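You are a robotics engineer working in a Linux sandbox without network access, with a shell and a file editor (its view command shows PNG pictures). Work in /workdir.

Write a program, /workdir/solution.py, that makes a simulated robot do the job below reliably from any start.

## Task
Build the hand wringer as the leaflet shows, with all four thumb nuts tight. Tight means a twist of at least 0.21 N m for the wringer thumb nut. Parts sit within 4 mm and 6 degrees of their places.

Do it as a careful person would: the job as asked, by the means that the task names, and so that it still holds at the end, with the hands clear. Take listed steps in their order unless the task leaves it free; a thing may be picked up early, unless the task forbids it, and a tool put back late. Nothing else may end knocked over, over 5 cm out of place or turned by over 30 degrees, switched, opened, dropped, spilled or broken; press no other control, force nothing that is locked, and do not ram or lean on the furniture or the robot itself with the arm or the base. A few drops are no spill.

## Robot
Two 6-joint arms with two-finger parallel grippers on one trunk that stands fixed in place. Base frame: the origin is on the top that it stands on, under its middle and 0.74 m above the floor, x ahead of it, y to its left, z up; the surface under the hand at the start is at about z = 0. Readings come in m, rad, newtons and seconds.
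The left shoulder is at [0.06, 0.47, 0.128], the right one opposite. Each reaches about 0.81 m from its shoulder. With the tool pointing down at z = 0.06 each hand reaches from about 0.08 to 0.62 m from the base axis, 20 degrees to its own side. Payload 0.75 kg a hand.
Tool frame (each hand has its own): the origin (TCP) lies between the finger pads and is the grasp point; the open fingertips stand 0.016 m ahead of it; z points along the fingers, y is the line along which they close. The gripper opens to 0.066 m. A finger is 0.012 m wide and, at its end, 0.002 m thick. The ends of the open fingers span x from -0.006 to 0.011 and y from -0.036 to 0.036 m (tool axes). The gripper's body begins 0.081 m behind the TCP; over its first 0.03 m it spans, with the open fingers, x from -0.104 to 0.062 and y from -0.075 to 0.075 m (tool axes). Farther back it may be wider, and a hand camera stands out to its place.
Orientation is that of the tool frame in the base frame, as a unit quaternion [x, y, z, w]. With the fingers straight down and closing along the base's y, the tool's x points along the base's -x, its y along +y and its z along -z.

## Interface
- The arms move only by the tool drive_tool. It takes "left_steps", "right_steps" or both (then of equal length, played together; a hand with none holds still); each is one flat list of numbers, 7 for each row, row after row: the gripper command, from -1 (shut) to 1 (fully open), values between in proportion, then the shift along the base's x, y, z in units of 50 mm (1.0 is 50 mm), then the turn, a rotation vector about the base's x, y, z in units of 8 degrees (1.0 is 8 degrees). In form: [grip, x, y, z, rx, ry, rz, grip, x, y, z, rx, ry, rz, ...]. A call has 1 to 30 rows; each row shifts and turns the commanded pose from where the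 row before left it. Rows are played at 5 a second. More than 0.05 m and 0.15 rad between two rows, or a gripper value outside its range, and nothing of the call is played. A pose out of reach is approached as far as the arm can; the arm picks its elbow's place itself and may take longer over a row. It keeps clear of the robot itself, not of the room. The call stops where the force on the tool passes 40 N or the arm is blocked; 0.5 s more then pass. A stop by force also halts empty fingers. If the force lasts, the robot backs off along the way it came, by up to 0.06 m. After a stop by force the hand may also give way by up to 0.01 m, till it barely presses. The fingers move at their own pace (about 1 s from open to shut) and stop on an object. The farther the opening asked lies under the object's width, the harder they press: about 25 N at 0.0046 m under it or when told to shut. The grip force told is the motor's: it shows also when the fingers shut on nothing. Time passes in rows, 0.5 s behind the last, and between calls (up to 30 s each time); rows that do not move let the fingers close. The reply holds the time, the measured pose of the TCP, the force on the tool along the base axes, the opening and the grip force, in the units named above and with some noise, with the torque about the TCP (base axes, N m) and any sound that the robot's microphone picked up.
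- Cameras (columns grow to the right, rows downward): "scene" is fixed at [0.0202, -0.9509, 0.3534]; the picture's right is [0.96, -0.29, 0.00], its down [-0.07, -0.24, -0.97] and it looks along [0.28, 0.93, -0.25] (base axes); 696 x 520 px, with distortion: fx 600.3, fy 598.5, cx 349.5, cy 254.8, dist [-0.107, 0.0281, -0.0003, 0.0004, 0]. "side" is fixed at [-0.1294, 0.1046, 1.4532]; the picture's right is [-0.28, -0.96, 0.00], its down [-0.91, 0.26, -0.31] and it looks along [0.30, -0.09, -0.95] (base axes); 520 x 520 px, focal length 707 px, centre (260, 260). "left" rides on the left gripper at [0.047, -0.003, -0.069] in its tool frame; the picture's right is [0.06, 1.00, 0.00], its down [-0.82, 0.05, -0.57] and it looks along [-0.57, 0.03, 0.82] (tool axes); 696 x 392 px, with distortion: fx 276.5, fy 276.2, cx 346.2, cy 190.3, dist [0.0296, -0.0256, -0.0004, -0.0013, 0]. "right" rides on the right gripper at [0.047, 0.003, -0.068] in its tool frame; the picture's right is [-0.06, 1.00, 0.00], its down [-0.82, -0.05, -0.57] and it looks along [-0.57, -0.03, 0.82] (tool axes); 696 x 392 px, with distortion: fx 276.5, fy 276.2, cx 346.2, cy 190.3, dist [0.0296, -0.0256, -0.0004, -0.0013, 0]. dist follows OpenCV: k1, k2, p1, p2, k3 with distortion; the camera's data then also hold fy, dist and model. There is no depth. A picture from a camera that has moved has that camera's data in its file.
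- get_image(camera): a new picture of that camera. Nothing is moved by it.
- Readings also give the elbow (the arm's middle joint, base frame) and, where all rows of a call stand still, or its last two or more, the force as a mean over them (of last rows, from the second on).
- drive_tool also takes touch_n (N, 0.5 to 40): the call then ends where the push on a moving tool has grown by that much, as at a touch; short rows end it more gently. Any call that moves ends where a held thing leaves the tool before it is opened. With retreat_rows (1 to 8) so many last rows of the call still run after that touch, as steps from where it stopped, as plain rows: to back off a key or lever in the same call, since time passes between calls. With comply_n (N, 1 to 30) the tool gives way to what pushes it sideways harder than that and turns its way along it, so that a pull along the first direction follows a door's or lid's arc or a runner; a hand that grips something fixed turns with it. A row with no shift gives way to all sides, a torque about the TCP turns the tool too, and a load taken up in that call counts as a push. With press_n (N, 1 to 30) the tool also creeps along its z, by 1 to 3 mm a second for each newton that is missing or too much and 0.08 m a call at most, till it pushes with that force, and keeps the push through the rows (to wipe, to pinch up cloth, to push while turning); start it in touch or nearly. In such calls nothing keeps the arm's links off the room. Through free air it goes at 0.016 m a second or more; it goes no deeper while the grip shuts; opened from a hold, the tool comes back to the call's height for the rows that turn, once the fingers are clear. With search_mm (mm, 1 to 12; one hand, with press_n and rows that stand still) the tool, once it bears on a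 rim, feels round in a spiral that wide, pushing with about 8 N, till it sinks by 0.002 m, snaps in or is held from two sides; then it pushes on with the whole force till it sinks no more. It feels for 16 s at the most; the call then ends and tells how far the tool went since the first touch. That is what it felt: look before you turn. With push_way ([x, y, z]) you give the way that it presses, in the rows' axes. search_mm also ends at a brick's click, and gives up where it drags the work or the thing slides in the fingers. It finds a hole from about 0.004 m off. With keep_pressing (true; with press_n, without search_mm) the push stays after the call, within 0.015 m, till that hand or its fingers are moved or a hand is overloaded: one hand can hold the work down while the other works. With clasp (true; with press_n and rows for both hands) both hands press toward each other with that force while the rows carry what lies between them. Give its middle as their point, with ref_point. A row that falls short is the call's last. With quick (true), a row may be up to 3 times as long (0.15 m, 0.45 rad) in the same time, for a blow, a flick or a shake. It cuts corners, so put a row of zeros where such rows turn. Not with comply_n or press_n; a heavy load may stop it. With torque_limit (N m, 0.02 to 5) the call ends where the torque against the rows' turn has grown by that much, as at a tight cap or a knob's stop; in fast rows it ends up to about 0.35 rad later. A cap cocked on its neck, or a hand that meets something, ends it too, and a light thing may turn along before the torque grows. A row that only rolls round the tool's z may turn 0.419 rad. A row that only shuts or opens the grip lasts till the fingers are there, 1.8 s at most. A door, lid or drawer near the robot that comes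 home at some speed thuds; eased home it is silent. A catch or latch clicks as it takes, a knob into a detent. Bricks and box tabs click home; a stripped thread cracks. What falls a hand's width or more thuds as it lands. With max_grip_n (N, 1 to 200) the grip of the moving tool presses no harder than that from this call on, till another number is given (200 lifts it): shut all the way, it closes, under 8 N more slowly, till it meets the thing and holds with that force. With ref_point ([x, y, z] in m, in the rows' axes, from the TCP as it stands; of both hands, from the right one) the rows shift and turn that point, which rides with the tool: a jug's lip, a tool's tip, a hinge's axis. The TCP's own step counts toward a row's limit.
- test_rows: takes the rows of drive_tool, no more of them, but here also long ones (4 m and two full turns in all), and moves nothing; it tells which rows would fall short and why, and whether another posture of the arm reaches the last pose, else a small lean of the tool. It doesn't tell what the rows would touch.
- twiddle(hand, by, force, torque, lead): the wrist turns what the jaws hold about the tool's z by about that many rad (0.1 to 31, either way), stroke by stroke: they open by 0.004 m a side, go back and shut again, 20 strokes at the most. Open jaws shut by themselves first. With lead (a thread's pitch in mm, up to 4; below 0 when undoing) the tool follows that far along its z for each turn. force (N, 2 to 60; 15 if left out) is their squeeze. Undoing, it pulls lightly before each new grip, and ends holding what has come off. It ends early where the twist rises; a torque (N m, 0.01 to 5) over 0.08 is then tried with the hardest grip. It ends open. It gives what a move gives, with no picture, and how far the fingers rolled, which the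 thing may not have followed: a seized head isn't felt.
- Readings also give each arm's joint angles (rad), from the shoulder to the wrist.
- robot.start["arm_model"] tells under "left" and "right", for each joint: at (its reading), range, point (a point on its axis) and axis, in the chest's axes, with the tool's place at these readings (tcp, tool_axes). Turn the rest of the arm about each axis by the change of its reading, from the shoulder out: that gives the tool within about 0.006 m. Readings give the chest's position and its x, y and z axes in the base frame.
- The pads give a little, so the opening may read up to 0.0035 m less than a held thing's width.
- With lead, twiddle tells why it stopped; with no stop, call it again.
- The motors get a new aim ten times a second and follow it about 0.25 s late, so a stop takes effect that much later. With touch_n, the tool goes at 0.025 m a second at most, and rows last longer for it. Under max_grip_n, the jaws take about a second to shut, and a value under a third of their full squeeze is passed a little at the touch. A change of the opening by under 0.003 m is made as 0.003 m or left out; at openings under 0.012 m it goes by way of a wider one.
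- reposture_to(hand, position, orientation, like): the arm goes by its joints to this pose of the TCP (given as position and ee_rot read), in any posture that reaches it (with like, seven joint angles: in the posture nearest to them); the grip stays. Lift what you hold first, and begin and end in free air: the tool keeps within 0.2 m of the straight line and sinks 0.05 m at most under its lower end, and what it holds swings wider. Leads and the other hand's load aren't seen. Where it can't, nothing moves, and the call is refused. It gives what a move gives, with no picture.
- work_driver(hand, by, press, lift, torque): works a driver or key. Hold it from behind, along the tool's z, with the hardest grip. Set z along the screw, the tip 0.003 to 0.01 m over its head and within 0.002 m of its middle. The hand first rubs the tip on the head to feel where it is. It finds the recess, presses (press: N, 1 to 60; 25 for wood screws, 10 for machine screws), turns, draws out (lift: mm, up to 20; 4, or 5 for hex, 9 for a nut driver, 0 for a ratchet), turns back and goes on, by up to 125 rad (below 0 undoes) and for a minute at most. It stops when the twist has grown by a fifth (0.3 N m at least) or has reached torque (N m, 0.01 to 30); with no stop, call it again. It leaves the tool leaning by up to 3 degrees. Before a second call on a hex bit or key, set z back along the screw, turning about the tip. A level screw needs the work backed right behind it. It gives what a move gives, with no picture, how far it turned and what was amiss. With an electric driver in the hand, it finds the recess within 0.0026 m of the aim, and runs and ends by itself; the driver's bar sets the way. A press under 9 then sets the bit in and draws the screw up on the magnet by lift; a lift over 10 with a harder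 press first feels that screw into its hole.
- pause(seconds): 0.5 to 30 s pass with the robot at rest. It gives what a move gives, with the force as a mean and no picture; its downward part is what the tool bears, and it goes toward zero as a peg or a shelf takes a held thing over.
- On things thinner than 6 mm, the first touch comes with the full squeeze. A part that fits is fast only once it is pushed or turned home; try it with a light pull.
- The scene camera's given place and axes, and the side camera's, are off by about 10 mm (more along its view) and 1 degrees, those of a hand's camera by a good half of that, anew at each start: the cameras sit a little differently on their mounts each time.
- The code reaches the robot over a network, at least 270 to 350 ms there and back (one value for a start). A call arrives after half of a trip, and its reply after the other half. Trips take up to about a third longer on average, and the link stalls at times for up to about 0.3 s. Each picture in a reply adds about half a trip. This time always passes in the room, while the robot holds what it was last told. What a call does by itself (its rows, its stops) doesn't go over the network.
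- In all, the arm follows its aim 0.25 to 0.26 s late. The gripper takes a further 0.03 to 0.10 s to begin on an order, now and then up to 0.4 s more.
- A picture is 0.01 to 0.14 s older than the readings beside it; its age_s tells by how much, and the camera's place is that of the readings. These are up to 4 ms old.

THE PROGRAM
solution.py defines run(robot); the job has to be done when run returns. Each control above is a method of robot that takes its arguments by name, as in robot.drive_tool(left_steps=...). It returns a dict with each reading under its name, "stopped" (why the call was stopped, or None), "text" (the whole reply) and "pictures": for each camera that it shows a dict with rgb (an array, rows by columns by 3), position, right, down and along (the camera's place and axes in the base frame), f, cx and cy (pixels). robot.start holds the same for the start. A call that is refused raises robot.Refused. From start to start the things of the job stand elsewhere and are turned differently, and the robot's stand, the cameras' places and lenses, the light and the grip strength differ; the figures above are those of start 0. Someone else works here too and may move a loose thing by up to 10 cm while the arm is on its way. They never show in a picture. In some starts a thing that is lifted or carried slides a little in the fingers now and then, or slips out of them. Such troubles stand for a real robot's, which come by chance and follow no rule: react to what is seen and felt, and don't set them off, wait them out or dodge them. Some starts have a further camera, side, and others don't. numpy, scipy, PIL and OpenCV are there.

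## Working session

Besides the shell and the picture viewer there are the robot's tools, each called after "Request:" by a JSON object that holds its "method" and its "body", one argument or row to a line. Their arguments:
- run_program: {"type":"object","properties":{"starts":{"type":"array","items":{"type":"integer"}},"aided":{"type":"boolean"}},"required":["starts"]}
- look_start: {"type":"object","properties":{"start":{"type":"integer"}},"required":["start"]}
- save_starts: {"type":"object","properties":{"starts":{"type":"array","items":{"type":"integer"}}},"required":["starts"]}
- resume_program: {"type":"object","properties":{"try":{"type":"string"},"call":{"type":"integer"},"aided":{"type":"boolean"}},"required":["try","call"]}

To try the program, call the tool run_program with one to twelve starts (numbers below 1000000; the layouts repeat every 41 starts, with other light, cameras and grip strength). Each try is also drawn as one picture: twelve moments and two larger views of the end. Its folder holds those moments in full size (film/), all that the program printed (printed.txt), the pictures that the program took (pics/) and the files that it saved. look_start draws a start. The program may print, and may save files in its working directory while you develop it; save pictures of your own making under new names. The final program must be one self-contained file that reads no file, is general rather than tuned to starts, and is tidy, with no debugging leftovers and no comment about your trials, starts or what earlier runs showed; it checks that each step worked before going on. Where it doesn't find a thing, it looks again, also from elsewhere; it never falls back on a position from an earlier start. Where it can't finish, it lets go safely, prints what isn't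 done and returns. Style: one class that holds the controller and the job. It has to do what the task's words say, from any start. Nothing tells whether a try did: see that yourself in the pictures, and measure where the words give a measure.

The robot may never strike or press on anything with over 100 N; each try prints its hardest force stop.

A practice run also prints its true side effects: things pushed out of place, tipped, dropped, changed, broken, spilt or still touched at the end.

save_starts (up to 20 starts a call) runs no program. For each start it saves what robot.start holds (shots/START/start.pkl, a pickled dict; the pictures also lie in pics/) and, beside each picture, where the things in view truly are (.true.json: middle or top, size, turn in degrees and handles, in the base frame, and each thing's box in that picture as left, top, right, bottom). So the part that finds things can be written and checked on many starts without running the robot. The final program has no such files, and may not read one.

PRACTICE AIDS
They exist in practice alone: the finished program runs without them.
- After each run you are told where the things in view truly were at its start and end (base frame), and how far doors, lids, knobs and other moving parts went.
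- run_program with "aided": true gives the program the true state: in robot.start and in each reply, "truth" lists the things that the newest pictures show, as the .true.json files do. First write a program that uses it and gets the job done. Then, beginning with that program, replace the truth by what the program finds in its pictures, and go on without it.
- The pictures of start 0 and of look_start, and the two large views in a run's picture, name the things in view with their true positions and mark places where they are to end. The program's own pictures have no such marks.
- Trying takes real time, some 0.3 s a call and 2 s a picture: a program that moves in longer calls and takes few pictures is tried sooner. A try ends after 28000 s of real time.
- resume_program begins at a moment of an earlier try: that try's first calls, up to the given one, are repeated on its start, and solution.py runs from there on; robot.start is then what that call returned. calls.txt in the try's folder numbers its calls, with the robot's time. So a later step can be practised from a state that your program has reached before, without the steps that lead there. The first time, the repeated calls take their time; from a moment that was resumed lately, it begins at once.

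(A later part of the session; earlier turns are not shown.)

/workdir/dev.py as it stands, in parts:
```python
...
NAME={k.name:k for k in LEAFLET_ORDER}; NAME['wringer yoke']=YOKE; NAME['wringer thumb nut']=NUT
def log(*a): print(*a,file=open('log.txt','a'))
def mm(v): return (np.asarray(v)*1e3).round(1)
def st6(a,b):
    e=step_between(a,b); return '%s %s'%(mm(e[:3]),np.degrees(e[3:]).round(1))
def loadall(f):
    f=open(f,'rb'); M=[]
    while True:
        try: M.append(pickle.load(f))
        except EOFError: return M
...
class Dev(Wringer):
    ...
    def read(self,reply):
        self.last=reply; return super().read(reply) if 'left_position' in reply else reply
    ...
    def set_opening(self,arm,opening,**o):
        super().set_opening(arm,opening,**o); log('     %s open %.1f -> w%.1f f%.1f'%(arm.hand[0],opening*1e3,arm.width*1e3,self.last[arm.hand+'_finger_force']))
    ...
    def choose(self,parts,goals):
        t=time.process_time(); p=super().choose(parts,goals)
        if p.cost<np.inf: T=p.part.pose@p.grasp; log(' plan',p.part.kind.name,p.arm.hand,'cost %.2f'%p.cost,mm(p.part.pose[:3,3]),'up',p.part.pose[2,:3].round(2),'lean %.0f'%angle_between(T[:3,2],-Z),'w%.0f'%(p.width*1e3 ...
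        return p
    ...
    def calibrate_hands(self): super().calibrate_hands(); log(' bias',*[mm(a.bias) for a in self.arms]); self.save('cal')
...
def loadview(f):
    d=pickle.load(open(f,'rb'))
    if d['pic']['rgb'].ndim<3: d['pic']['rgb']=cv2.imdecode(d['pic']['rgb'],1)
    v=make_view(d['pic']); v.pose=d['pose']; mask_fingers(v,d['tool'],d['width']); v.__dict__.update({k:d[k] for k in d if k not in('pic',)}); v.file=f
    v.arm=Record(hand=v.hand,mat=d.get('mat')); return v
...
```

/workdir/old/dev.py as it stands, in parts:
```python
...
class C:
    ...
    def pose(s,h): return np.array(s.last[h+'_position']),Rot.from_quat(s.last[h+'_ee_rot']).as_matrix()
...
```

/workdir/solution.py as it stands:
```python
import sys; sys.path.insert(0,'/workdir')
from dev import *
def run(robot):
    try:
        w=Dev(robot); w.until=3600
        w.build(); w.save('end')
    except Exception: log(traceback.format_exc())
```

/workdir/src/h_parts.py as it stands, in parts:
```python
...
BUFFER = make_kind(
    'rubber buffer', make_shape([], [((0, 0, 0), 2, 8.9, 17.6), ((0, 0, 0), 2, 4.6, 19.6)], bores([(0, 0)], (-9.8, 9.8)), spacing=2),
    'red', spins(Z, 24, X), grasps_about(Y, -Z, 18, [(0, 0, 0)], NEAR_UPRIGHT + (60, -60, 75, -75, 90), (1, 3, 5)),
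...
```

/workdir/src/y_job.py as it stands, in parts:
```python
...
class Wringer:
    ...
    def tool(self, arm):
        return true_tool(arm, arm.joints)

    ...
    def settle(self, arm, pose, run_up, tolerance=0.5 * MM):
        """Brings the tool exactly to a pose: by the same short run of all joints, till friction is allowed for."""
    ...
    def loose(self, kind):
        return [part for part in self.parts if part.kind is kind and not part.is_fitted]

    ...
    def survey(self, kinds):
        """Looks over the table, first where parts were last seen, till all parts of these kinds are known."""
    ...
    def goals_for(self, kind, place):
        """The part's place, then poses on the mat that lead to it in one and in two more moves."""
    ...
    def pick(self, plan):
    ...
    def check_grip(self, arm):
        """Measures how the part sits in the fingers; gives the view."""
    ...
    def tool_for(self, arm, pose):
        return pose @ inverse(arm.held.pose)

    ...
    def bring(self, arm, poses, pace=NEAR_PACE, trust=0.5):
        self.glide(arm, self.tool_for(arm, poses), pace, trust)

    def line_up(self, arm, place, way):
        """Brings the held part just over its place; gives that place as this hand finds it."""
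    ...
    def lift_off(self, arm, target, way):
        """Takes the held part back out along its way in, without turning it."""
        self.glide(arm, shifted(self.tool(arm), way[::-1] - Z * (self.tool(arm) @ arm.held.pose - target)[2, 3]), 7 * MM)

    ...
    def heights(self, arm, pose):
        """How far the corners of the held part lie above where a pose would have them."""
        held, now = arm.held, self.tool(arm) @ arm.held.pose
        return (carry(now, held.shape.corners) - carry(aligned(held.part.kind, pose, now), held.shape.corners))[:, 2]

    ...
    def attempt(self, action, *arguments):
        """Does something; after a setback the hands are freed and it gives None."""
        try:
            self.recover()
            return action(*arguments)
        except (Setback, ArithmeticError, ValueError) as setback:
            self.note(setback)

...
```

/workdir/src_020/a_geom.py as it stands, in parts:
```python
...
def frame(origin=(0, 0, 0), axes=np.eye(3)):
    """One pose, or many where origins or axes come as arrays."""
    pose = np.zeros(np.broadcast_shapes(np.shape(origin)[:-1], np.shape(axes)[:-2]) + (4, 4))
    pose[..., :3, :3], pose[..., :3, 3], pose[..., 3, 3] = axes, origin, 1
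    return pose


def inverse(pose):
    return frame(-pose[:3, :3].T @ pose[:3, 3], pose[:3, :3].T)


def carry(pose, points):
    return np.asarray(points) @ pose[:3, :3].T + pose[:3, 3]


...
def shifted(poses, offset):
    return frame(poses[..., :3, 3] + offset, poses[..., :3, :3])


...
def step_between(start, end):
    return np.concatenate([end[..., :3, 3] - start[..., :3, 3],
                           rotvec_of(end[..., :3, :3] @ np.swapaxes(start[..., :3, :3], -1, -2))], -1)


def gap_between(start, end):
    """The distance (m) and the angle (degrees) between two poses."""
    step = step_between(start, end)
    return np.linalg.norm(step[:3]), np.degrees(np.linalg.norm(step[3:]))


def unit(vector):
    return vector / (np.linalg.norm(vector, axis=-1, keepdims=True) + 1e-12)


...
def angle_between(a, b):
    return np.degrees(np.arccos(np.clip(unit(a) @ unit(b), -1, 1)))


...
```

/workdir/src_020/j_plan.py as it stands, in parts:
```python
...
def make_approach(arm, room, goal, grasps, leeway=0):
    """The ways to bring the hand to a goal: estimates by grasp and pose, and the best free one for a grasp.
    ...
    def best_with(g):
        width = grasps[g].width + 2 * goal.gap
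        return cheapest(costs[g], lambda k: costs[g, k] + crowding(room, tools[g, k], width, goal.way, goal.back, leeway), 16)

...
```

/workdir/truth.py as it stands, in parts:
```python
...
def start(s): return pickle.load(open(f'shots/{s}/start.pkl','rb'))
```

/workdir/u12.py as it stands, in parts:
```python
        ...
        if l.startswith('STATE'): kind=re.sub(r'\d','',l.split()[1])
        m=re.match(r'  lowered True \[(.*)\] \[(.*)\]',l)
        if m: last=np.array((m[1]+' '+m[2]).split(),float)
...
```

```bash
cd /workdir && cat w1.py; cat src/g_search.py; sed -n 1,60p src/e_fingers.py; grep -n "def sighting_poses" -A22 src/j_plan.py; grep -n "def turning_stroke" -B3 -A25 src/j_plan.py
```

```text
# true aim error for buffers and nuts
from dev import *
import sys,glob,re
for d in sorted(glob.glob('runs/%s_start*'%sys.argv[1])):
    F=loadall(d+'/fits.pkl'); L=open(d+'/log.txt').read().split('\n')
    for n,l,name,P in F:
        if l!='aim': continue
        H=[f for f in F if f[0]==n and f[1].startswith('held')][-1]
        if H[2] not in sys.argv[2:]: continue
        v=loadview(f'{d}/view{n:03d}.pkl'); kind=NAME[H[2]]
        tb=sorted([t for t in v.truth if 'block' in t['name'] and t['centre'][2]>.07],key=lambda t:t['centre'][1])
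        if len(tb)<2 or tb[-1]['centre'][1]-tb[0]['centre'][1]<.15: continue
        lo=np.mean([t['centre'] for t in tb if t['centre'][1]<tb[0]['centre'][1]+.05],0); hi=np.mean([t['centre'] for t in tb if t['centre'][1]>tb[0]['centre'][1]+.05],0)
        B=frame(((lo+hi)/2*(1,1,0)+MAT_TOP*Z),yawed(heading(hi-lo)-90))
        k=np.argmin([np.linalg.norm(carry(P,(x*MM,y*MM,.17))[:2]-H[3][:2,3]) for x,y in ROD_PLACES])
        idx=[i for i,x in enumerate(L) if x.startswith('  aim v%d '%n)][0]
        nf=sum(1 for nm,_,f in v.parts if nm==kind.name and f); k=nf
        rod=np.r_[ROD_PLACES[k],ROD_TOP]*MM
        Tr=carry(B,rod)-carry(P,rod)
        c=carry(H[3],(kind.shape.low+kind.shape.high)/2); T=[t for t in v.truth if NAME.get(t['name']) is kind]; t=min(T,key=lambda t:np.linalg.norm(np.array(t['centre'])-c)); Tb=np.array(t['centre'])-c
        res=[x for x in L[idx:idx+120] if x.startswith('  entered') or x.startswith('  lowered')][:2]
        e=Tb-Tr
        print(d[10:].ljust(8),'v%d'%n,v.hand[0],k,'lean',L[idx].split('lean')[1].split()[0],H[1][5:],'Tb',mm(Tb),'Tr',mm(Tr),'err',mm(e),'|%.1f|'%(1e3*np.linalg.norm(e[:2])),' '.join(re.sub(r' +',' ',r.split(']')[0][2:]).replace('entered ','').replace('lowered ','') for r in res),res and res[0].split()[-1])
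# ---------------------------------------------------------------- searching a picture for a shape

def edge_field(view):
    """How marked an edge runs through each pixel, as a vector at twice the edge's angle."""
    if not hasattr(view, 'field'):
        smooth = cv2.GaussianBlur(view.rgb, (0, 0), 0.8)
        across, down = (cv2.Sobel(smooth, cv2.CV_32F, *order, scale=0.125) for order in ((1, 0), (0, 1)))
        level = contrast(across, smooth)[0], contrast(down, smooth)[0]
        rising, falling = (contrast((across + sign * down) * np.float32(0.5 ** 0.5), smooth)[0] for sign in (1, -1))
        field = np.dstack([level[0] ** 2 - level[1] ** 2, rising ** 2 - falling ** 2])
        field *= (view.usable / (level[0] ** 2 + level[1] ** 2 + 0.035 ** 2))[..., None]
        view.field = cv2.GaussianBlur(field, (0, 0), 1.2)
    return view.field


def match_shape(view, shape, pose, likeness, reach):
    """Slides a shape over the picture by up to reach (m): its best level shift and how well colour and edges agree."""
    corners = project(view, carry(pose, np.concatenate(shape.hulls)))
    depth = (pose[:3, 3] - view.pose[:3, 3]) @ view.pose[:3, 2]
    slide = int(reach * view.focal[0] / max(depth, 0.05)) + 1
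    bounds = np.array(view.usable.shape[::-1])
    corner = np.maximum(corners.min(0) - 5, -slide).astype(int)
    size = np.minimum(corners.max(0) + 6, bounds + slide).astype(int) - corner
    if depth < 0.03 or size.min() < 4:
        return pose, -1.0
    body = silhouette(view, shape, pose, corner, tuple(size))
    rim = cv2.dilate(body, np.ones((7, 7))) - body
    template = np.zeros(body.shape + (3,), np.float32)
    template[..., 0] = body / max(body.sum(), 1) - rim / max(rim.sum(), 1)
    eye = carry(inverse(pose), view.pose[:3, 3])
    points, along = edge_samples(shape, eye)
    facing = ~blocked(shape, points, eye)
    pixels = project(view, carry(pose, points[facing]))
    run = (project(view, carry(pose, points[facing] + along[facing] * 0.1 * MM)) - pixels) @ (1, 1j)
    column, row = np.round(pixels - corner).astype(int).T
    within = (column >= 0) & (column < size[0]) & (row >= 0) & (row < size[1])
    doubled = (-run ** 2 / (abs(run) + 1e-9) / (abs(run).sum() + 1e-9))[within]
    np.add.at(template, (row[within], column[within]), np.c_[0 * doubled.real, doubled.real, doubled.imag] * 1.5)
    window = np.zeros((size[1] + 2 * slide, size[0] + 2 * slide, 3), np.float32)
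    low, high = np.maximum(corner - slide, 0), np.minimum(corner + size + slide, bounds)
    source = np.s_[low[1]:high[1], low[0]:high[0]]
    low, high = low - corner + slide, high - corner + slide
    window[low[1]:high[1], low[0]:high[0]] = np.dstack([likeness[source], edge_field(view)[source]])
    _, score, _, place = cv2.minMaxLoc(cv2.matchTemplate(window, template, cv2.TM_CCORR))
    middle = point_at_height(view, project(view, pose[:3, 3]) + place - slide, pose[2, 3])
    return frame(middle, pose[:3, :3]), score


def likeliest(view, shape, poses, nominal, covers, count):
    """Those of many poses near a nominal one whose edges agree best with the picture, no two of them alike."""
    edges, small = visible_edges(view, shape, nominal, covers), halved(view)
    placed = np.einsum('mij,nj->mni', poses[:, :3, :3], edges.points) + poses[:, None, :3, 3]
    pixels = project(small, placed)
    doubled = (edges.normals @ (1, 1j)) ** 2 * edges.weights
    scores = (sample(edge_field(small), pixels) * np.c_[doubled.real, doubled.imag]).sum((1, 2))
    found = []
    for _ in range(count if len(edges.points) else 0):
        found.append(scores.argmax())
        scores[np.linalg.norm(pixels - pixels[found[-1]], axis=2).mean(1) < 4] = -np.inf
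    return poses[found]


# ---------------------------------------------------------------- the fingers in the hand's own camera

FINGER_OUTLINE = np.array([(16.2, 18.0, -20), (9.7, 0, 16), (-0.7, 0, 16), (-13.6, 3.5, -20)]) * MM


def finger_outlines(width):
    return [(FINGER_OUTLINE + Y * width / 2) * (1, side, 1) for side in (-1, 1)]


def mask_fingers(view, tool, width):
    mask = np.zeros(view.framed.shape, np.uint8)
    for outline in finger_outlines(width):
        outer, near, far, inner = project(view, carry(tool, outline))
        outer, inner = near + 900 * unit(outer - near), far + 900 * unit(inner - far)
        cv2.fillPoly(mask, [np.round([outer, near, far, inner, outer + inner - far]).astype(np.int32)], 1)
    view.usable = view.framed & (cv2.dilate(mask, np.ones((7, 7))) == 0)
    view.mount, view.width = inverse(tool) @ view.pose, width


def find_camera_mount(views, stated, width):
    """Where the camera truly sits on the tool, from the fingers' outline in the mean of several pictures."""
    view = Record(**{**vars(views[0]), 'pose': stated, 'usable': views[0].framed,
                     'rgb': sum(each.rgb for each in views) / len(views)})
    points, along = [], []
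    for side, outline in zip((-1, 1), finger_outlines(width)):
        for start, end, count in zip(outline, outline[1:], (16, 8, 16)):
            points.append(start + (end - start) * np.linspace(0.1, 0.9, count)[:, None])
            along.append(np.tile(unit(end - start) * side, (count, 1)))
    fingers = Record(points=np.concatenate(points), along=np.concatenate(along), boxes=[], cylinders=[], mouths=[], spacing=2 * MM)
    edges = visible_edges(view, fingers, frame())
    shade = np.log(cv2.GaussianBlur(view.rgb.sum(2), (0, 0), 1.5) + 20)
    best = (-1, None)
    for depth in range(-30, 31, 2):
        shifts = np.array([(a, b, depth) for a in range(-16, 17) for b in range(-18, 19)]) * MM @ stated[:3, :3].T
        pixels = project(view, edges.points + shifts[:, None])
        steps = sample(shade, pixels + 3 * edges.normals) - sample(shade, pixels - 3 * edges.normals)
        scores = abs(np.clip(steps, -1, 1).mean(1))
        best = max(best, (scores.max(), tuple(shifts[scores.argmax()])))
    fit = fit_pose(view, fingers, frame(best[1]), firmness(10, 0.3), believed=frame())
    return inverse(fit.pose) @ stated


162:def sighting_poses(arm, tool, station, things, focus):
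163-    """Poses near that of a laden tool, first those from which the camera sees most of the station near a focus."""
164-    view, scored = Record(**{**vars(arm.window), 'pose': arm.mount}), []
165-    mask_fingers(view, frame(), arm.width)
166-    for x, y, z in product((-0.015, 0, 0.015, 0.03), (-0.05, -0.025, 0, 0.025, 0.05), (0, 0.02)):
167-        offset = x * unit(tool[:3, 0] * (1, 1, 0)) + y * unit(tool[:3, 1] * (1, 1, 0)) + z * Z
168-        view.pose = shifted(tool, offset) @ arm.mount
169-        covers = [*placed_on(shifted(tool, offset), [arm.held]), *things]
170-        scored.append((blur_of(view, STATION, station, covers, focus, firmness(2, 0.6)) + 0.004 * np.linalg.norm(offset),
171-                       tuple(offset)))
172-    return [shifted(tool, np.array(offset)) for _, offset in sorted(scored)]
173-
174-
175-def turning_stroke(arm, room, nut, leans=(0, 12, -12, 24, -24, 36, -36, 48, -48)):
176-    """Tool poses that go clockwise round a tight nut's axis, as far as the arm and the yoke's bar allow."""
177-    best, (fingers, palm) = (-np.inf, []), hand_bodies(NUT_OPENING)
178-    for lean in np.radians(leans):
179-        axes = turn(Y * lean) @ np.diag([-1.0, 1, -1])
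180-        depth = (NUT_GRIP_DEPTH - 5.2 * abs(np.sin(lean))) / np.cos(lean)
181-        grasp = frame((2 * Z - axes @ (4, 0, 16 - depth)) * MM, axes)
182-        tools = nut @ frame(axes=spun(2, -STROKE_STEP * np.arange(80))) @ grasp
183-        joints, spare = readings_for(arm, tools)
184-        spare, run = np.minimum(spare, readings_for(arm, shifted(tools, LIFT * Z))[1] + 0.1), []
172-    return [shifted(tool, np.array(offset)) for _, offset in sorted(scored)]
173-
174-
175:def turning_stroke(arm, room, nut, leans=(0, 12, -12, 24, -24, 36, -36, 48, -48)):
176-    """Tool poses that go clockwise round a tight nut's axis, as far as the arm and the yoke's bar allow."""
177-    best, (fingers, palm) = (-np.inf, []), hand_bodies(NUT_OPENING)
178-    for lean in np.radians(leans):
179-        axes = turn(Y * lean) @ np.diag([-1.0, 1, -1])
180-        depth = (NUT_GRIP_DEPTH - 5.2 * abs(np.sin(lean))) / np.cos(lean)
181-        grasp = frame((2 * Z - axes @ (4, 0, 16 - depth)) * MM, axes)
182-        tools = nut @ frame(axes=spun(2, -STROKE_STEP * np.arange(80))) @ grasp
183-        joints, spare = readings_for(arm, tools)
184-        spare, run = np.minimum(spare, readings_for(arm, shifted(tools, LIFT * Z))[1] + 0.1), []
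185-        for index, tool in enumerate(tools):
186-            if (spare[index] < 0.12 or clearance(room, [palm], tool) < 10 * MM
187-                    or clearance(room, [fingers], shifted(tool, 3 * MM * Z)) < 3 * MM):
188-                run = []
189-                continue
190-            run = run[-27:] + [index] if run and abs(joints[index] - joints[index - 1]).max() < 0.4 else [index]
191-            merit = np.log(len(run)) - 0.6 * abs(lean) + min(spare[run].min(), 0.3)
192-            best = max(best, (merit, tools[run]), key=lambda each: each[0])
193-    return best[1]
194-
195-
196-def patch_around(centre, half):
197-    return np.array([np.add(centre, (x, y, 0)) for x, y in product(np.linspace(-half, half, 5), repeat=2)])
198-
199-
```

```bash
cd /workdir && cat > b1.py <<'E'
# buffer entries: first attempt after each pick
from dev import *
import sys,glob,re
rows=[]
for d in sorted(glob.glob('runs/02[0-9]_start*')):
    F=loadall(d+'/fits.pkl'); L=open(d+'/log.txt').read().split('\n')
    for n,l,name,P in F:
        if l!='aim': continue
        H=[f for f in F if f[0]==n and f[1].startswith('held')][-1]
        if H[2]!='rubber buffer': continue
        idx=[i for i,x in enumerate(L) if x.startswith('  aim v%d '%n)][0]
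        plan=[i for i,x in enumerate(L[:idx]) if x.startswith(' plan')][-1]
        if any(x.startswith('  aim') for x in L[plan:idx]): continue
        v=loadview(f'{d}/view{n:03d}.pkl'); kind=BUFFER
        tb=sorted([t for t in v.truth if 'block' in t['name'] and t['centre'][2]>.07],key=lambda t:t['centre'][1])
        B=frame((.4237,round(P[1,3]/.05)*.05,MAT_TOP))
        k=sum(1 for nm,_,f in v.parts if nm==kind.name and f)
        rod=np.r_[ROD_PLACES[k],ROD_TOP]*MM
        Tr=carry(B,rod)-carry(P,rod)
        c=H[3][:3,3]; T=[t for t in v.truth if NAME.get(t['name']) is kind]; t=min(T,key=lambda t:np.linalg.norm(np.array(t['centre'])-c)); e=np.array(t['centre'])-c-Tr
        res=[x for x in L[idx:idx+220] if x.startswith(('  entered','  lowered',' SETBACK'))][:2]
        ang=angle_between(c-v.pose[:3,3],H[3][:3,2]); ang=min(ang,180-ang); tb=angle_between(H[3][:3,2],Z); tb=min(tb,180-tb); tt=min(t['tilt'],180-t['tilt'])
        calls=int(res[0].split()[-1]) if 'entered' in res[0] else 99
        ex=e@v.tool[:3,1]; ey=e@unit(np.cross(v.tool[:3,1],Z))
        rows.append((ang,'%s v%d%s k%d lean %s view %.0f sup %s w%.1f err close %.1f across %.1f z %.1f tilt %.0f/%d calls %d %s'%(d[6:].replace('start',''),n,v.hand[0],k,L[idx].split('lean')[1].split()[0],ang,H[1][5:],v.width*1e3,ex*1e3,ey*1e3,e[2]*1e3,tb,tt,calls,'' if 'lowered True' in res[-1] else 'X'+res[-1].split(']')[0].split()[-1]),calls))
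for r in sorted(rows): print(r[1])
print(np.mean([r[2]==4 for r in rows]),len(rows))
E
python b1.py
```

```text
20_27 v101l k0 lean 32 view 2 sup 0.81 w15.2 err close -0.0 across 0.2 z 0.5 tilt 2/3 calls 4 
20_26 v105l k0 lean 24 view 2 sup 0.83 w15.9 err close 0.2 across 0.7 z -0.3 tilt 0/1 calls 29 X5.1
21_19 v116r k3 lean 22 view 2 sup 0.65 w15.8 err close -0.2 across 0.6 z 0.2 tilt 1/0 calls 16 
20_26 v89l k0 lean 22 view 3 sup 0.82 w15.4 err close -0.4 across -0.0 z 0.6 tilt 0/1 calls 4 X5.4
21_21 v78l k0 lean 23 view 4 sup 0.89 w16.5 err close 0.0 across -0.4 z 0.4 tilt 1/1 calls 16 
21_37 v104r k2 lean 23 view 5 sup 0.78 w16.0 err close -0.3 across 0.1 z 1.7 tilt 0/0 calls 4 
21_31 v100r k3 lean 31 view 5 sup 0.65 w15.4 err close 0.1 across 2.5 z 2.6 tilt 1/9 calls 19 
20_22 v97r k1 lean 30 view 5 sup 0.87 w16.0 err close -0.1 across 0.9 z -1.3 tilt 1/0 calls 4 X30.4
21_33 v95l k1 lean 29 view 6 sup 0.72 w16.1 err close 0.1 across 0.7 z 0.4 tilt 2/1 calls 4 
21_21 v96r k2 lean 22 view 6 sup 0.79 w16.8 err close -0.8 across -0.1 z 0.7 tilt 1/0 calls 4 
20_22 v83l k0 lean 22 view 7 sup 0.84 w15.6 err close 1.0 across -0.2 z 0.6 tilt 1/1 calls 4 X6.
21_2 v137r k2 lean 23 view 7 sup 0.81 w15.6 err close -0.8 across -0.2 z 0.8 tilt 0/1 calls 4 
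20_15 v114r k3 lean 23 view 8 sup 0.84 w16.1 err close -0.8 across 0.3 z 1.7 tilt 1/1 calls 4 
20_16 v83l k0 lean 23 view 8 sup 0.83 w16.4 err close -0.2 across -0.6 z 1.2 tilt 0/0 calls 4 
20_28 v80r k1 lean 37 view 8 sup 0.83 w15.2 err close -0.4 across 0.1 z -1.4 tilt 0/1 calls 4 X30.3
20_15 v94r k1 lean 37 view 9 sup 0.85 w15.4 err close 0.3 across 0.9 z 1.2 tilt 0/1 calls 4 
20_28 v73l k0 lean 38 view 9 sup 0.81 w16.6 err close 0.8 across 0.0 z 0.8 tilt 1/1 calls 4 
20_12 v77l k0 lean 15 view 9 sup 0.84 w16.3 err close 0.5 across 0.5 z 0.9 tilt 1/1 calls 4 
20_12 v84r k1 lean 44 view 9 sup 0.81 w16.1 err close 0.3 across 1.6 z 1.8 tilt 0/0 calls 4 
21_32 v83l k1 lean 38 view 10 sup 0.84 w16.5 err close 0.2 across 0.6 z 1.0 tilt 1/0 calls 4 
20_11 v76l k0 lean 38 view 10 sup 0.76 w16.2 err close 0.3 across 0.9 z 0.7 tilt 1/0 calls 4 
20_29 v93l k1 lean 23 view 10 sup 0.72 w15.6 err close -0.1 across 0.3 z -0.0 tilt 0/1 calls 4 
20_17 v80l k0 lean 23 view 10 sup 0.84 w16.0 err close 0.4 across -1.3 z 0.7 tilt 0/0 calls 4 X4.1
21_32 v77l k0 lean 38 view 11 sup 0.83 w16.5 err close 0.4 across 1.3 z 1.0 tilt 0/0 calls 4 
21_33 v89l k0 lean 24 view 11 sup 0.84 w15.8 err close -0.1 across -0.7 z 1.3 tilt 1/0 calls 4 
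20_17 v91r k1 lean 44 view 11 sup 0.86 w16.0 err close -0.1 across 0.9 z 2.3 tilt 0/0 calls 18 
20_30 v91r k2 lean 15 view 12 sup 0.75 w16.6 err close -0.6 across -0.6 z 1.4 tilt 0/0 calls 4 
21_19 v106r k2 lean 15 view 12 sup 0.76 w15.8 err close -0.6 across -0.5 z 1.5 tilt 0/0 calls 4 
21_18 v88r k1 lean 45 view 12 sup 0.88 w15.8 err close -0.3 across 0.8 z 1.4 tilt 1/0 calls 4 
20_27 v124r k1 lean 44 view 13 sup 0.85 w15.6 err close 0.5 across 0.6 z -0.7 tilt 0/0 calls 4 
21_2 v143r k3 lean 15 view 13 sup 0.82 w15.4 err close -0.5 across 0.7 z 1.2 tilt 0/1 calls 4 
20_16 v98r k2 lean 15 view 14 sup 0.76 w15.7 err close -0.5 across 0.1 z 1.4 tilt 0/0 calls 4 
20_24 v102l k0 lean 16 view 14 sup 0.86 w16.1 err close 0.6 across 0.6 z -1.1 tilt 1/1 calls 4 
21_31 v85r k1 lean 44 view 14 sup 0.84 w16.2 err close -0.7 across 2.1 z 4.0 tilt 0/1 calls 4 
21_34 v98r k1 lean 45 view 14 sup 0.88 w15.4 err close -0.6 across 1.2 z 1.7 tilt 1/1 calls 4 
20_29 v100r k2 lean 15 view 14 sup 0.73 w15.9 err close -0.5 across -0.0 z 1.4 tilt 0/0 calls 4 
20_28 v90r k2 lean 16 view 14 sup 0.71 w15.6 err close -0.5 across -0.5 z 1.6 tilt 0/1 calls 24 X49.4
21_18 v82l k0 lean 16 view 14 sup 0.83 w16.3 err close 0.6 across -0.0 z 0.7 tilt 0/1 calls 4 
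20_29 v107r k3 lean 16 view 15 sup 0.90 w15.6 err close -0.3 across 0.4 z -0.1 tilt 0/0 calls 4 
21_34 v82r k0 lean 45 view 15 sup 0.86 w15.1 err close -0.9 across 1.9 z 2.1 tilt 0/1 calls 21 X49.3
20_11 v84r k1 lean 45 view 15 sup 0.89 w16.2 err close 0.1 across 1.2 z 0.5 tilt 1/1 calls 4 
20_15 v101r k2 lean 14 view 15 sup 0.77 w15.6 err close -0.7 across -0.3 z 1.1 tilt 1/0 calls 22 X28.1
21_32 v89r k2 lean 15 view 15 sup 0.78 w15.8 err close -0.4 across -0.8 z 0.5 tilt 0/0 calls 4 
21_36 v75l k0 lean 46 view 15 sup 0.85 w15.4 err close -0.6 across 0.6 z -3.9 tilt 0/2 calls 4 
20_24 v117r k2 lean 16 view 15 sup 0.88 w16.4 err close -0.2 across 0.2 z 1.0 tilt 0/1 calls 26 Xbe
20_27 v108r k1 lean 46 view 15 sup 0.84 w16.5 err close -0.7 across 1.0 z 0.3 tilt 1/1 calls 4 X4.2
20_24 v90l k0 lean 15 view 15 sup 0.79 w16.6 err close 0.6 across -0.1 z 0.6 tilt 1/1 calls 29 X5.
21_39 v107r k1 lean 45 view 15 sup 0.86 w15.9 err close -0.0 across 1.9 z 1.7 tilt 0/0 calls 4 
20_26 v152r k1 lean 45 view 15 sup 0.84 w16.3 err close -0.3 across 1.2 z 0.9 tilt 1/1 calls 4 
21_2 v117l k0 lean 45 view 15 sup 0.81 w16.6 err close -0.6 across 0.4 z 0.6 tilt 0/0 calls 18 
20_30 v74l k0 lean 44 view 16 sup 0.82 w15.6 err close 0.4 across -0.6 z -0.8 tilt 1/1 calls 4 X29.
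20_16 v91r k1 lean 45 view 16 sup 0.82 w15.7 err close -0.6 across 1.3 z 1.1 tilt 1/1 calls 4 
20_27 v131r k2 lean 15 view 16 sup 0.90 w15.8 err close 0.1 across -0.0 z 1.5 tilt 0/0 calls 4 
21_39 v113r k2 lean 16 view 16 sup 0.83 w16.1 err close -0.6 across -0.1 z 1.4 tilt 1/0 calls 4 
20_26 v166r k2 lean 45 view 16 sup 0.81 w15.4 err close 0.1 across 0.8 z -0.2 tilt 0/1 calls 4 
21_31 v79l k0 lean 45 view 17 sup 0.83 w15.9 err close 0.3 across -1.1 z -0.6 tilt 0/1 calls 4 
20_15 v87r k0 lean 45 view 17 sup 0.86 w16.1 err close -0.3 across 1.8 z 2.3 tilt 1/1 calls 4 
20_24 v109r k1 lean 45 view 17 sup 0.86 w16.0 err close 0.2 across 2.0 z 1.7 tilt 0/1 calls 10 
21_34 v104r k2 lean 15 view 17 sup 0.83 w15.9 err close -0.0 across 0.1 z 1.7 tilt 0/0 calls 4 
20_26 v173r k3 lean 46 view 18 sup 0.77 w15.4 err close -0.6 across 1.9 z 0.2 tilt 0/1 calls 4 
21_31 v92r k2 lean 15 view 18 sup 0.81 w16.2 err close -0.7 across -0.3 z 5.1 tilt 0/0 calls 4 
20_29 v84l k0 lean 16 view 18 sup 0.81 w15.9 err close 0.6 across 0.7 z 1.6 tilt 1/0 calls 14 
20_11 v91r k2 lean 16 view 18 sup 0.85 w15.7 err close -0.1 across 0.5 z 0.3 tilt 0/0 calls 26 X50.2
21_19 v100r k1 lean 45 view 18 sup 0.83 w16.5 err close -0.1 across 1.1 z 1.7 tilt 0/0 calls 4 
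21_19 v90r k0 lean 45 view 18 sup 0.81 w16.5 err close -0.7 across 1.5 z 1.5 tilt 1/1 calls 31 
21_33 v101r k2 lean 15 view 18 sup 0.83 w16.2 err close -0.4 across 0.4 z 0.7 tilt 1/0 calls 4 
20_16 v105r k3 lean 12 view 19 sup 0.75 w16.4 err close -0.7 across -0.9 z 2.3 tilt 0/1 calls 4 
20_17 v107r k3 lean 16 view 19 sup 0.84 w15.8 err close -0.1 across 0.3 z 0.4 tilt 1/0 calls 9 
21_18 v94r k2 lean 15 view 19 sup 0.85 w15.4 err close -0.1 across 0.9 z 0.2 tilt 0/1 calls 4 
20_17 v100r k2 lean 15 view 20 sup 0.82 w16.0 err close 0.2 across -0.2 z 1.7 tilt 1/0 calls 4 
20_22 v107r k2 lean 7 view 20 sup 0.86 w15.2 err close 0.3 across 0.6 z 1.2 tilt 1/0 calls 26 X49.8
20_30 v84r k1 lean 46 view 21 sup 0.83 w16.6 err close 0.1 across 1.4 z 1.4 tilt 0/1 calls 4 
20_12 v91r k2 lean 15 view 22 sup 0.77 w15.4 err close -0.1 across 0.3 z 1.4 tilt 0/0 calls 4 
20_26 v144l k0 lean 46 view 22 sup 0.80 w15.4 err close 0.7 across -0.2 z 1.5 tilt 0/1 calls 11 
21_34 v110r k3 lean 7 view 25 sup 0.75 w15.7 err close -1.0 across -1.2 z 0.9 tilt 1/1 calls 4 
20_27 v152r k3 lean 7 view 25 sup 0.77 w15.8 err close -0.9 across -0.2 z 1.9 tilt 1/1 calls 4 
21_37 v88l k0 lean 7 view 27 sup 0.79 w16.3 err close 0.4 across -0.0 z 1.3 tilt 1/1 calls 4 
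21_18 v100r k3 lean 7 view 28 sup 0.78 w15.6 err close -0.5 across -1.5 z 1.4 tilt 0/1 calls 4 
20_22 v119r k3 lean 1 view 28 sup 0.78 w15.6 err close 0.5 across -1.6 z 0.9 tilt 1/1 calls 4 
21_21 v90l k1 lean 1 view 31 sup 0.75 w16.5 err close 0.2 across -0.9 z 0.7 tilt 2/1 calls 4 
20_28 v105r k3 lean 0 view 31 sup 0.71 w15.8 err close 1.3 across -0.7 z -0.1 tilt 0/1 calls 4 
20_12 v119r k3 lean 6 view 31 sup 0.71 w16.3 err close -0.2 across -1.5 z 2.0 tilt 0/1 calls 24 
21_39 v119r k3 lean 1 view 33 sup 0.73 w16.6 err close 0.8 across -1.9 z 1.0 tilt 0/1 calls 23 
21_2 v131l k1 lean 1 view 33 sup 0.72 w15.7 err close -0.4 across 0.0 z 1.3 tilt 0/2 calls 4 
21_36 v86l k1 lean 1 view 34 sup 0.72 w16.2 err close -0.5 across 1.0 z -1.1 tilt 0/1 calls 28 X43.2
21_37 v98l k1 lean 1 view 35 sup 0.79 w15.7 err close -0.9 across -0.7 z 0.2 tilt 0/1 calls 4 
21_36 v155l k1 lean 0 view 36 sup 0.75 w16.0 err close 0.1 across -0.3 z -0.9 tilt 0/1 calls 4 
20_26 v130l k0 lean 38 view 63 sup 0.65 w15.4 err close -0.1 across 0.1 z 0.2 tilt 1/6 calls 99 X1.4
20_26 v123l k0 lean 39 view 64 sup 0.61 w15.4 err close -0.2 across 0.4 z -0.6 tilt 1/6 calls 4 Xbe
21_37 v110r k3 lean 42 view 68 sup 0.65 w15.7 err close -0.1 across 0.4 z -1.7 tilt 1/3 calls 27 
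20_30 v102l k3 lean 40 view 68 sup 0.69 w15.6 err close -0.6 across -0.1 z -0.5 tilt 1/3 calls 24 X50.8
20_24 v138r k2 lean 40 view 69 sup 0.65 w15.2 err close 0.7 across 2.3 z -0.9 tilt 3/3 calls 15 X28.8
21_21 v103r k3 lean 41 view 69 sup 0.66 w15.5 err close 0.1 across 0.4 z -0.8 tilt 1/3 calls 4 
21_32 v96r k3 lean 41 view 70 sup 0.73 w15.4 err close 0.3 across -0.1 z -1.0 tilt 1/3 calls 4 
21_36 v165r k2 lean 41 view 70 sup 0.62 w15.2 err close -0.1 across 0.4 z -1.2 tilt 3/6 calls 4 
20_24 v128r k2 lean 43 view 71 sup 0.60 w15.6 err close -0.0 across -1.4 z -0.4 tilt 1/3 calls 14 Xbe
20_27 v138r k3 lean 41 view 72 sup 0.59 w15.6 err close 0.4 across -0.8 z 2.0 tilt 1/9 calls 28 X47.1
20_26 v159r k2 lean 43 view 73 sup 0.62 w15.4 err close 0.3 across -0.6 z -0.4 tilt 1/4 calls 4 Xbe
20_24 v176l k3 lean 44 view 74 sup 0.57 w15.0 err close 0.2 across -0.6 z 0.4 tilt 1/3 calls 29 X49.5
20_11 v106r k3 lean 46 view 77 sup 0.53 w15.7 err close 0.5 across -0.6 z 1.4 tilt 1/6 calls 4 
21_39 v101r k0 lean 47 view 78 sup 0.61 w16.4 err close 0.4 across -2.1 z 3.0 tilt 0/1 calls 4 
21_33 v107r k3 lean 46 view 78 sup 0.62 w15.4 err close -0.1 across -0.2 z 0.2 tilt 1/6 calls 4 
20_12 v102r k3 lean 47 view 83 sup 0.57 w15.2 err close 0.0 across 3.1 z -0.5 tilt 1/4 calls 20 X29.3
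0.7184466019417476 103
```

```bash
cd /workdir && cat > b2.py <<'E'
import sys,glob,re
out=[]
for d in sorted(glob.glob('runs/02[0-9]_start*')):
    L=open(d+'/log.txt').read().split('\n'); kind=None
    for i,x in enumerate(L):
        if x.startswith(' plan'): kind=x.split()[1]; fresh=True
        if x.startswith('  aim'): aim=x
        if x.startswith('  entry') and kind=='rubber' and fresh:
            fresh=False
            res=[y for y in L[i:i+220] if y.startswith(('  entered',' SETBACK'))][0]
            calls=int(res.split()[-1]) if 'entered' in res else 99
            mv=[y for y in L[i+1:i+8] if ' t=' in y][:2]; g=[y for y in L[i+1:i+12] if y.startswith('  grip')][:2]
            f=lambda s:re.sub(r' +',' ',s).replace('[ ','[')
            out.append((calls>4,f('%s %s c%d entry %s | %s | %s'%(d[6:].replace('start',''),aim.split()[1],calls,x.split(']')[0][8:]+']',' '.join(m.split('err')[1].split(']')[0]+']' for m in mv),' '.join((re.search(r'(same|\[[^\]]*\] \[[^\]]*\])',y).group(1)) for y in g[:1])))))
for k,s in sorted(out)[:22]: print(s)
print()
for k,s in sorted(out):
    if k: print(s)
E
python b2.py
```

```text
20_11 v106 c4 entry [0.1 0.4 -0.1] | [1. 0.2 2.9] [1.3 -0.7 2.6] | [-0.3 -0.3 -0.2] [0.5 -1.7 -0.5]
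20_11 v76 c4 entry [-0.3 -0.3 -0.8] | [-0.1 0.5 -1. ] [1.1 0.7 -0.1] | [0.2 -0. -0.4] [0.2 -0.5 0.1]
20_11 v84 c4 entry [-0. 0.3 0.1] | [-0.1 -0.2 3.4] [0.4 0. 0.4] | [0.8 0.2 -1.5] [-0. -0.3 -0. ]
20_12 v77 c4 entry [0.2 -0.1 0.9] | [0.5 0.9 1.1] [0.7 0.4 0.8] | [0.8 0. -1.9] [0.1 -0. 0. ]
20_12 v84 c4 entry [0.3 -0. -1.4] | [-0.7 -0.1 3.5] [-0.6 0.5 -0.1] | [0.9 0.1 -1.4] [-0.2 -0.5 -0.2]
20_12 v91 c4 entry [0.1 0.4 -0.6] | [-0. -0. 0.4] [0.2 0.8 -0.7] | [1. 0.1 -1.3] [0. 0.4 0. ]
20_15 v114 c4 entry [0.3 -0.2 -0.8] | [-0.5 -0.2 1.5] [-0.3 -0.7 1.4] | [0.2 -0.2 -0.2] [1.1 0.8 0.4]
20_15 v87 c4 entry [0.4 0.9 -0.4] | [-0.5 -0.3 -0.3] [-0.6 0.5 3.1] | [0. 0.1 -0.2] [0. -1. 0.]
20_15 v94 c4 entry [0.1 0.1 1.9] | [-0.9 0.3 1.6] [-0.7 0.1 -0.4] | [0.1 -0.1 -0.2] [0.6 -0.6 0.5]
20_16 v105 c4 entry [0.1 -0.1 -1.7] | [-0.5 0.1 3.9] [-0.4 -0.6 0.6] | [0.8 0.1 -1.2] [-0.1 0.2 -0. ]
20_16 v83 c4 entry [0.4 -0.1 -0.8] | [-0.6 -0.3 -1.7] [0.5 -0. -0.8] | [-0. -0.2 0. ] [0.6 0.8 0.3]
20_16 v91 c4 entry [0.2 0.1 1. ] | [-0.3 -0.6 5.4] [-0.3 0.5 -3.7] | [0. 0. -0.1] [-0. -0.4 -0. ]
20_16 v98 c4 entry [-0.6 1.2 -1.2] | [-1. 0. 5.5] [0.3 -0.4 -0.6] | [0.1 0.1 -0. ] [0.4 0.6 0.1]
20_17 v100 c4 entry [0.6 -0.5 0.6] | [-0.7 0.6 -0.5] [-0.8 1. -5.2] | [0.2 0.1 -0.1] [-0.2 0.9 -0. ]
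20_17 v80 c4 entry [0.2 0.3 0.9] | [-0.3 0.6 5.6] [-0. 0.6 -2.5] | [0. -0.1 -0.1] [0.7 -0.1 0.3]
20_22 v119 c4 entry [-0.4 0.4 -0.2] | [-0.4 -0.6 3.1] [0.3 -0.3 -0. ] | [0.1 0.1 -0.2] [-0.1 -0.1 0. ]
20_22 v83 c4 entry [-0. -0.4 0.7] | [-0.4 0.9 1.5] [-0.1 0.1 -0.7] | [0.1 0.2 -0.1] [-1.2 0.4 -0.5]
20_22 v97 c4 entry [-0.2 -0.1 -0.2] | [-0.4 0.4 1.6] [-0.4 0.9 1. ] | [0.4 0.2 -1.5] [-0.3 -1.7 -0.2]
20_24 v102 c4 entry [-0.2 -0.4 1.1] | [1. -0.4 4.1] [0.7 0.4 1. ] | [0.7 0. -1.1] [0.1 -1.1 0. ]
20_26 v123 c4 entry [-0.3 -0.9 -0.7] | [-0. 0. 1.4] [-1.8 -1. 2.1] | [0.6 -0.1 -1.5] [-0.3 2.6 0.3]
20_26 v152 c4 entry [0.3 0.3 0.2] | [0. -0.1 2. ] [-0.1 -1.1 -4.2] | [0.7 0. -1.5] [0.2 -0.7 0.2]
20_26 v159 c4 entry [-0.7 -0.2 0.1] | [0.3 0.8 0.9] [-0.7 0.1 -2.3] | [0.7 -0.2 -1. ] [-0.6 -0.6 0.5]

20_11 v91 c26 entry [0.4 0.2 1.6] | [0. 0.1 5. ] [-0.5 -0.4 -2. ] | [1. 0.1 -1.5] [0.9 -0.1 0.3]
20_12 v102 c20 entry [0.1 -0.4 0.1] | [0.7 0.4 8.7] [-0.9 -0.7 -1.8] | [-5.2 -0.2 2.9] [-0.1 -1.4 0.1]
20_12 v119 c24 entry [-0.1 -0.1 -0.7] | [-0.7 0.2 7. ] [-0.2 -0.3 -2.5] | [0.2 0. -0.1] [0.2 -0.1 0. ]
20_15 v101 c22 entry [1.5 -0. 0.5] | [-0.2 0.6 8.7] [-0.2 -0.4 -3.4] | [-0. 0.2 -0.1] [-0. -1.3 -0. ]
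20_17 v107 c9 entry [1.1 -0.2 -2.2] | [0.3 -1.6 9.4] [-1.4 -1.5 -4.9] | [-0. -0. -0.1] [0.4 0.1 0.1]
20_17 v91 c18 entry [-1.2 -0.2 -1. ] | [-1.9 3.3 6.9] [0.7 1.2 0.5] | [0.1 -0.1 -0.3] [-0.1 -2.3 -0.1]
20_22 v107 c26 entry [0.1 -0.4 -0. ] | [-0. 0.4 7.6] [0.7 0.7 -2.4] | [0.8 0.1 -1.6] [0.5 -0.5 0.1]
20_24 v109 c10 entry [-0.1 1.4 -0.1] | [-1.2 0.6 7.9] [1.2 -0.6 0.9] | [-0.1 0. 0.1] [-0.2 -0.3 -0.2]
20_24 v117 c26 entry [-0. -0.2 0.4] | [0.9 -0.1 7.1] [-0.8 -0. -2.9] | [-0.4 -0.2 -0.1] [-0. 0.3 -0. ]
20_24 v128 c14 entry [-0.3 0. -0.6] | [0.2 1.7 5.7] [1.5 -0.1 5.8] | [-6.6 0.1 9.7] [-0.8 13. 0.7]
20_24 v138 c15 entry [-0.2 0.3 -0.7] | [-0.8 -0.3 9.6] [-0.9 -1. 2.4] | [0.2 0.2 -0.1] [-0.1 -0.2 0.1]
20_24 v176 c29 entry [0.8 -0.2 1.2] | [1.3 -0.3 8.8] [-0.4 0.5 -0.2] | [0.1 0.3 -0.2] [0.2 -0.4 -0.2]
20_24 v90 c29 entry [0.5 0.1 1.5] | [0.6 -0.3 8.3] [0.3 -0.2 -2.9] | [1.1 -0. -2.3] [0.5 -2.6 0.2]
20_26 v105 c29 entry [0.2 -0.2 0.8] | [0.7 -0.1 8.5] [-0.1 0.4 1.3] | [-0.1 0.2 -0. ] [0.3 -2.9 0.1]
20_26 v130 c99 entry [-0.3 -0.2 -0.7] | [1. -0.4 6.2] [1.3 0.9 1.9] | [-3.3 0. -0.9] [-0.1 -1.9 0.1]
20_26 v144 c11 entry [0.1 0.4 -0.6] | [2. 0.1 7.2] [0.4 1.2 0.5] | [0. -0. -0.2] [0.1 -4.4 0.1]
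20_27 v138 c28 entry [0.5 0.1 0.9] | [0.1 0. 5.4] [-1.1 -0.3 -2.4] | [2.2 0.3 -9.3] [0.3 11.2 -0.3]
20_28 v90 c24 entry [-0.3 1.3 0.4] | [-0.6 0.9 8.9] [-0.1 -0.6 -0.6] | same
20_29 v84 c14 entry [0.2 0.3 0.2] | [1.1 0.1 8. ] [0.3 -0.3 -3.3] | [1.1 0. -1.7] [0.3 -3.8 0.1]
20_30 v102 c24 entry [2.1 1.4 -0.5] | [3.1 -0.7 10.3] [-0.6 -1.8 2.5] | [-0.1 -0.1 -0.1] [-0.3 0.6 0.3]
21_19 v116 c16 entry [-0.1 -1.1 0.5] | [0.6 0.3 8.2] [0.1 1.3 -1.6] | [1. 0.1 -2.5] [-0.4 -0.2 -0.2]
21_19 v90 c31 entry [1.9 -1. 1.5] | [1.4 -0.6 7.5] [-0.4 0.2 -3.4] | [0.9 0. -1.2] [-0. 0.7 -0. ]
21_2 v117 c18 entry [0.4 0.1 1.1] | [1.3 0.6 4.7] [-0.2 0.3 -1.5] | [1.8 0. -1. ] [-0.2 -0.8 -0.3]
21_21 v78 c16 entry [0.1 0.3 -1.3] | [0.3 0.9 9.5] [-0.6 0.4 -4. ] | same
21_31 v100 c19 entry [0. 0.2 -0.9] | [-0.8 0.3 7. ] [-1. -1.1 -1.7] | [0.1 0.1 -0.2] [-1. 0.2 -0.6]
21_34 v82 c21 entry [-0.1 0.4 0.6] | [-1.5 0.2 7.3] [-0.2 -0.4 -5.3] | [-0. -0. 0.1] [-0. -0.2 -0. ]
21_36 v86 c28 entry [0.1 -0.3 0.2] | [-0.6 0.4 4.8] [-0.5 0.1 -0. ] | [1.3 -0.1 -2. ] [0.4 2.6 0. ]
21_37 v110 c27 entry [0.2 -0.4 0.4] | [2. 0.5 7.8] [0. -0. -0.7] | [0.7 0.1 -4. ] [-0.3 18.1 0.1]
21_39 v119 c23 entry [-0.4 -0. 0.8] | [-0.3 0.2 8.5] [0.3 0.2 -2.1] | [0.1 0. -0.2] [0.1 0. -0. ]
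```

```bash
cd /workdir && ls; grep -o "squeeze=[0-9.]*, [a-z]*" -r src_*/h_parts.py; grep -l "rubber\|BUFFER" runs/0*/solution.py | cut -c6-8 | sort -u | tr '\n' ' '; grep -h "open 0.0" runs/021_start31/log.txt | head -30 | tail -16
```

```text
__pycache__
b1.py
b2.py
bench.pkl
bench.py
build.sh
cache
crop.py
dev.py
ed.py
kin.py
lg.py
lt.py
lx.py
mkbench.py
models.py
nutx.py
old
p1.py
pics
runs
sheet.py
shots
show.sh
solution.py
src
src_015
src_017
src_018
src_020
st1.py
start0
t10.py
t11.py
t12.py
t13.py
t14.py
t20.py
t21.py
t22.py
t9.py
tile.py
tmp_a.py
tr.py
truth.py
u1.py
u10.py
u11.py
u12.py
u13.py
u2.py
u3.py
u4.py
u5.py
u6.py
u7.py
u8.py
u9.py
v
v1.py
v2.py
vis.py
w1.py
w10.py
w2.py
w3.py
w4.py
w5.py
w6.py
w7.py
w8.py
w9.py
zoom.py
src_015/h_parts.py:squeeze=200, rests
src_015/h_parts.py:squeeze=12.0, rests
src_017/h_parts.py:squeeze=200, rests
src_017/h_parts.py:squeeze=5.0, rests
src_018/h_parts.py:squeeze=200, rests
src_018/h_parts.py:squeeze=5.0, rests
src_020/h_parts.py:squeeze=200, rests
src_020/h_parts.py:squeeze=5.0, squash
     l open 0.0 -> w1.9 f32.9
     l open 0.0 -> w1.9 f33.0
     r open 0.0 -> w1.9 f33.2
     l open 0.0 -> w38.9 f32.7
     l open 0.0 -> w18.9 f33.5
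     r open 0.0 -> w18.9 f33.2
     l open 0.0 -> w38.9 f33.6
     r open 0.0 -> w19.2 f32.7
     l open 0.0 -> w18.9 f32.8
     r open 0.0 -> w18.9 f32.7
     l open 0.0 -> w15.9 f3.4
     r open 0.0 -> w16.2 f4.7
     r open 0.0 -> w16.2 f6.0
     r open 0.0 -> w15.4 f4.6
     r open 0.0 -> w6.7 f4.9
```

```bash
cd /workdir && cat > solution.py <<'E'
import sys; sys.path.insert(0,'/workdir')
from dev import *
def trial(w,f,relax,k):
    BUFFER.squeeze=5.0 if relax else f
    place=BUFFER.places[k]
    if not w.loose(BUFFER): w.survey([BUFFER])
    goals=list(islice(w.goals_for(BUFFER,place),1))
    plan=w.choose(w.loose(BUFFER),goals)
    if plan.cost==np.inf: return
    w.pick(plan); arm=plan.arm
    room,grasp=w.room(),Record(pose=inverse(arm.held.pose),width=arm.width+2*MM); goal=goals[0]
    cost,index=make_approach(arm,room,goal,[grasp],2.5*MM).best_with(0)
    if cost==np.inf: return
    place=goal.poses[index]; way=goal.way
    if relax: w.set_opening(arm,0,max_grip_n=f); w.set_opening(arm,0)
    target=w.line_up(arm,place,way); over=shifted(target,way[-1]); first=arm.held.pose
    for i,(a,b) in enumerate([(0,0),(0,0),(1,0),(0,1),(-1,0),(0,-1)]):
        T=w.tool_for(arm,over); off=(a*T[:3,1]+b*unit(np.cross(T[:3,1],Z)))*MM
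        if i:
            w.lift_off(arm,over,np.array([4*MM*Z])); w.check_grip(arm)
            if gap_between(first,arm.held.pose)[0]>5*MM or gap_between(first,arm.held.pose)[1]>12: break
            w.settle(arm,w.tool_for(arm,shifted(over,off)),8*MM*Z)
        e0=step_between(over,w.tool(arm)@arm.held.pose)[:3]; res=[]; h0=arm.held.pose
        for depth in (16,34):
            P=shifted(over,off-depth*MM*Z); w.bring(arm,P,TOUCH_PACE if depth==16 else 5*MM,trust=0); hz=w.heights(arm,P).mean(); w.check_grip(arm)
            T=[t for t in w.truth if NAME.get(t['name']) is BUFFER and t['centre'][2]>.1]
            res.append('hand %.1f all %.1f true %s t%s'%(hz*1e3,w.heights(arm,P).mean()*1e3,T and round(T[0]['centre'][2]*1e3-P[2,3]*1e3,1),T and T[0]['tilt']))
            if hz>6.5*MM or w.heights(arm,P).mean()>7*MM: break
        log('EXP f%.1f r%d w%.1f ff%.1f off %d %d e0'%(f,relax,arm.width*1e3,w.last[arm.hand+'_finger_force'],a,b),mm(e0),'|',' | '.join(res),'| slid',st6(h0,arm.held.pose))
    w.lift_off(arm,over,np.array([12*MM*Z]))
def run(robot):
    try:
        w=Dev(robot); w.until=900; w.limit=12
        w.calibrate_hands(); w.attempt(w.survey,LEAFLET_ORDER)
        plans=[(2,0),(1.2,0),(3,0),(2,1),(5,0),(1,1)]; s=int(abs(robot.start['left_force'][0])*1000+robot.start['pictures']['scene']['position'][0]*1e5)%6
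        for j in range(3):
            f,relax=plans[(s+j)%6]
            w.attempt(trial,w,f,relax,(2,3,1)[j])
        w.attempt(w.stand_clear,w.arms[0])
    except Exception: log(traceback.format_exc())
E
python -c "import solution"
```

```text
(no output)
```

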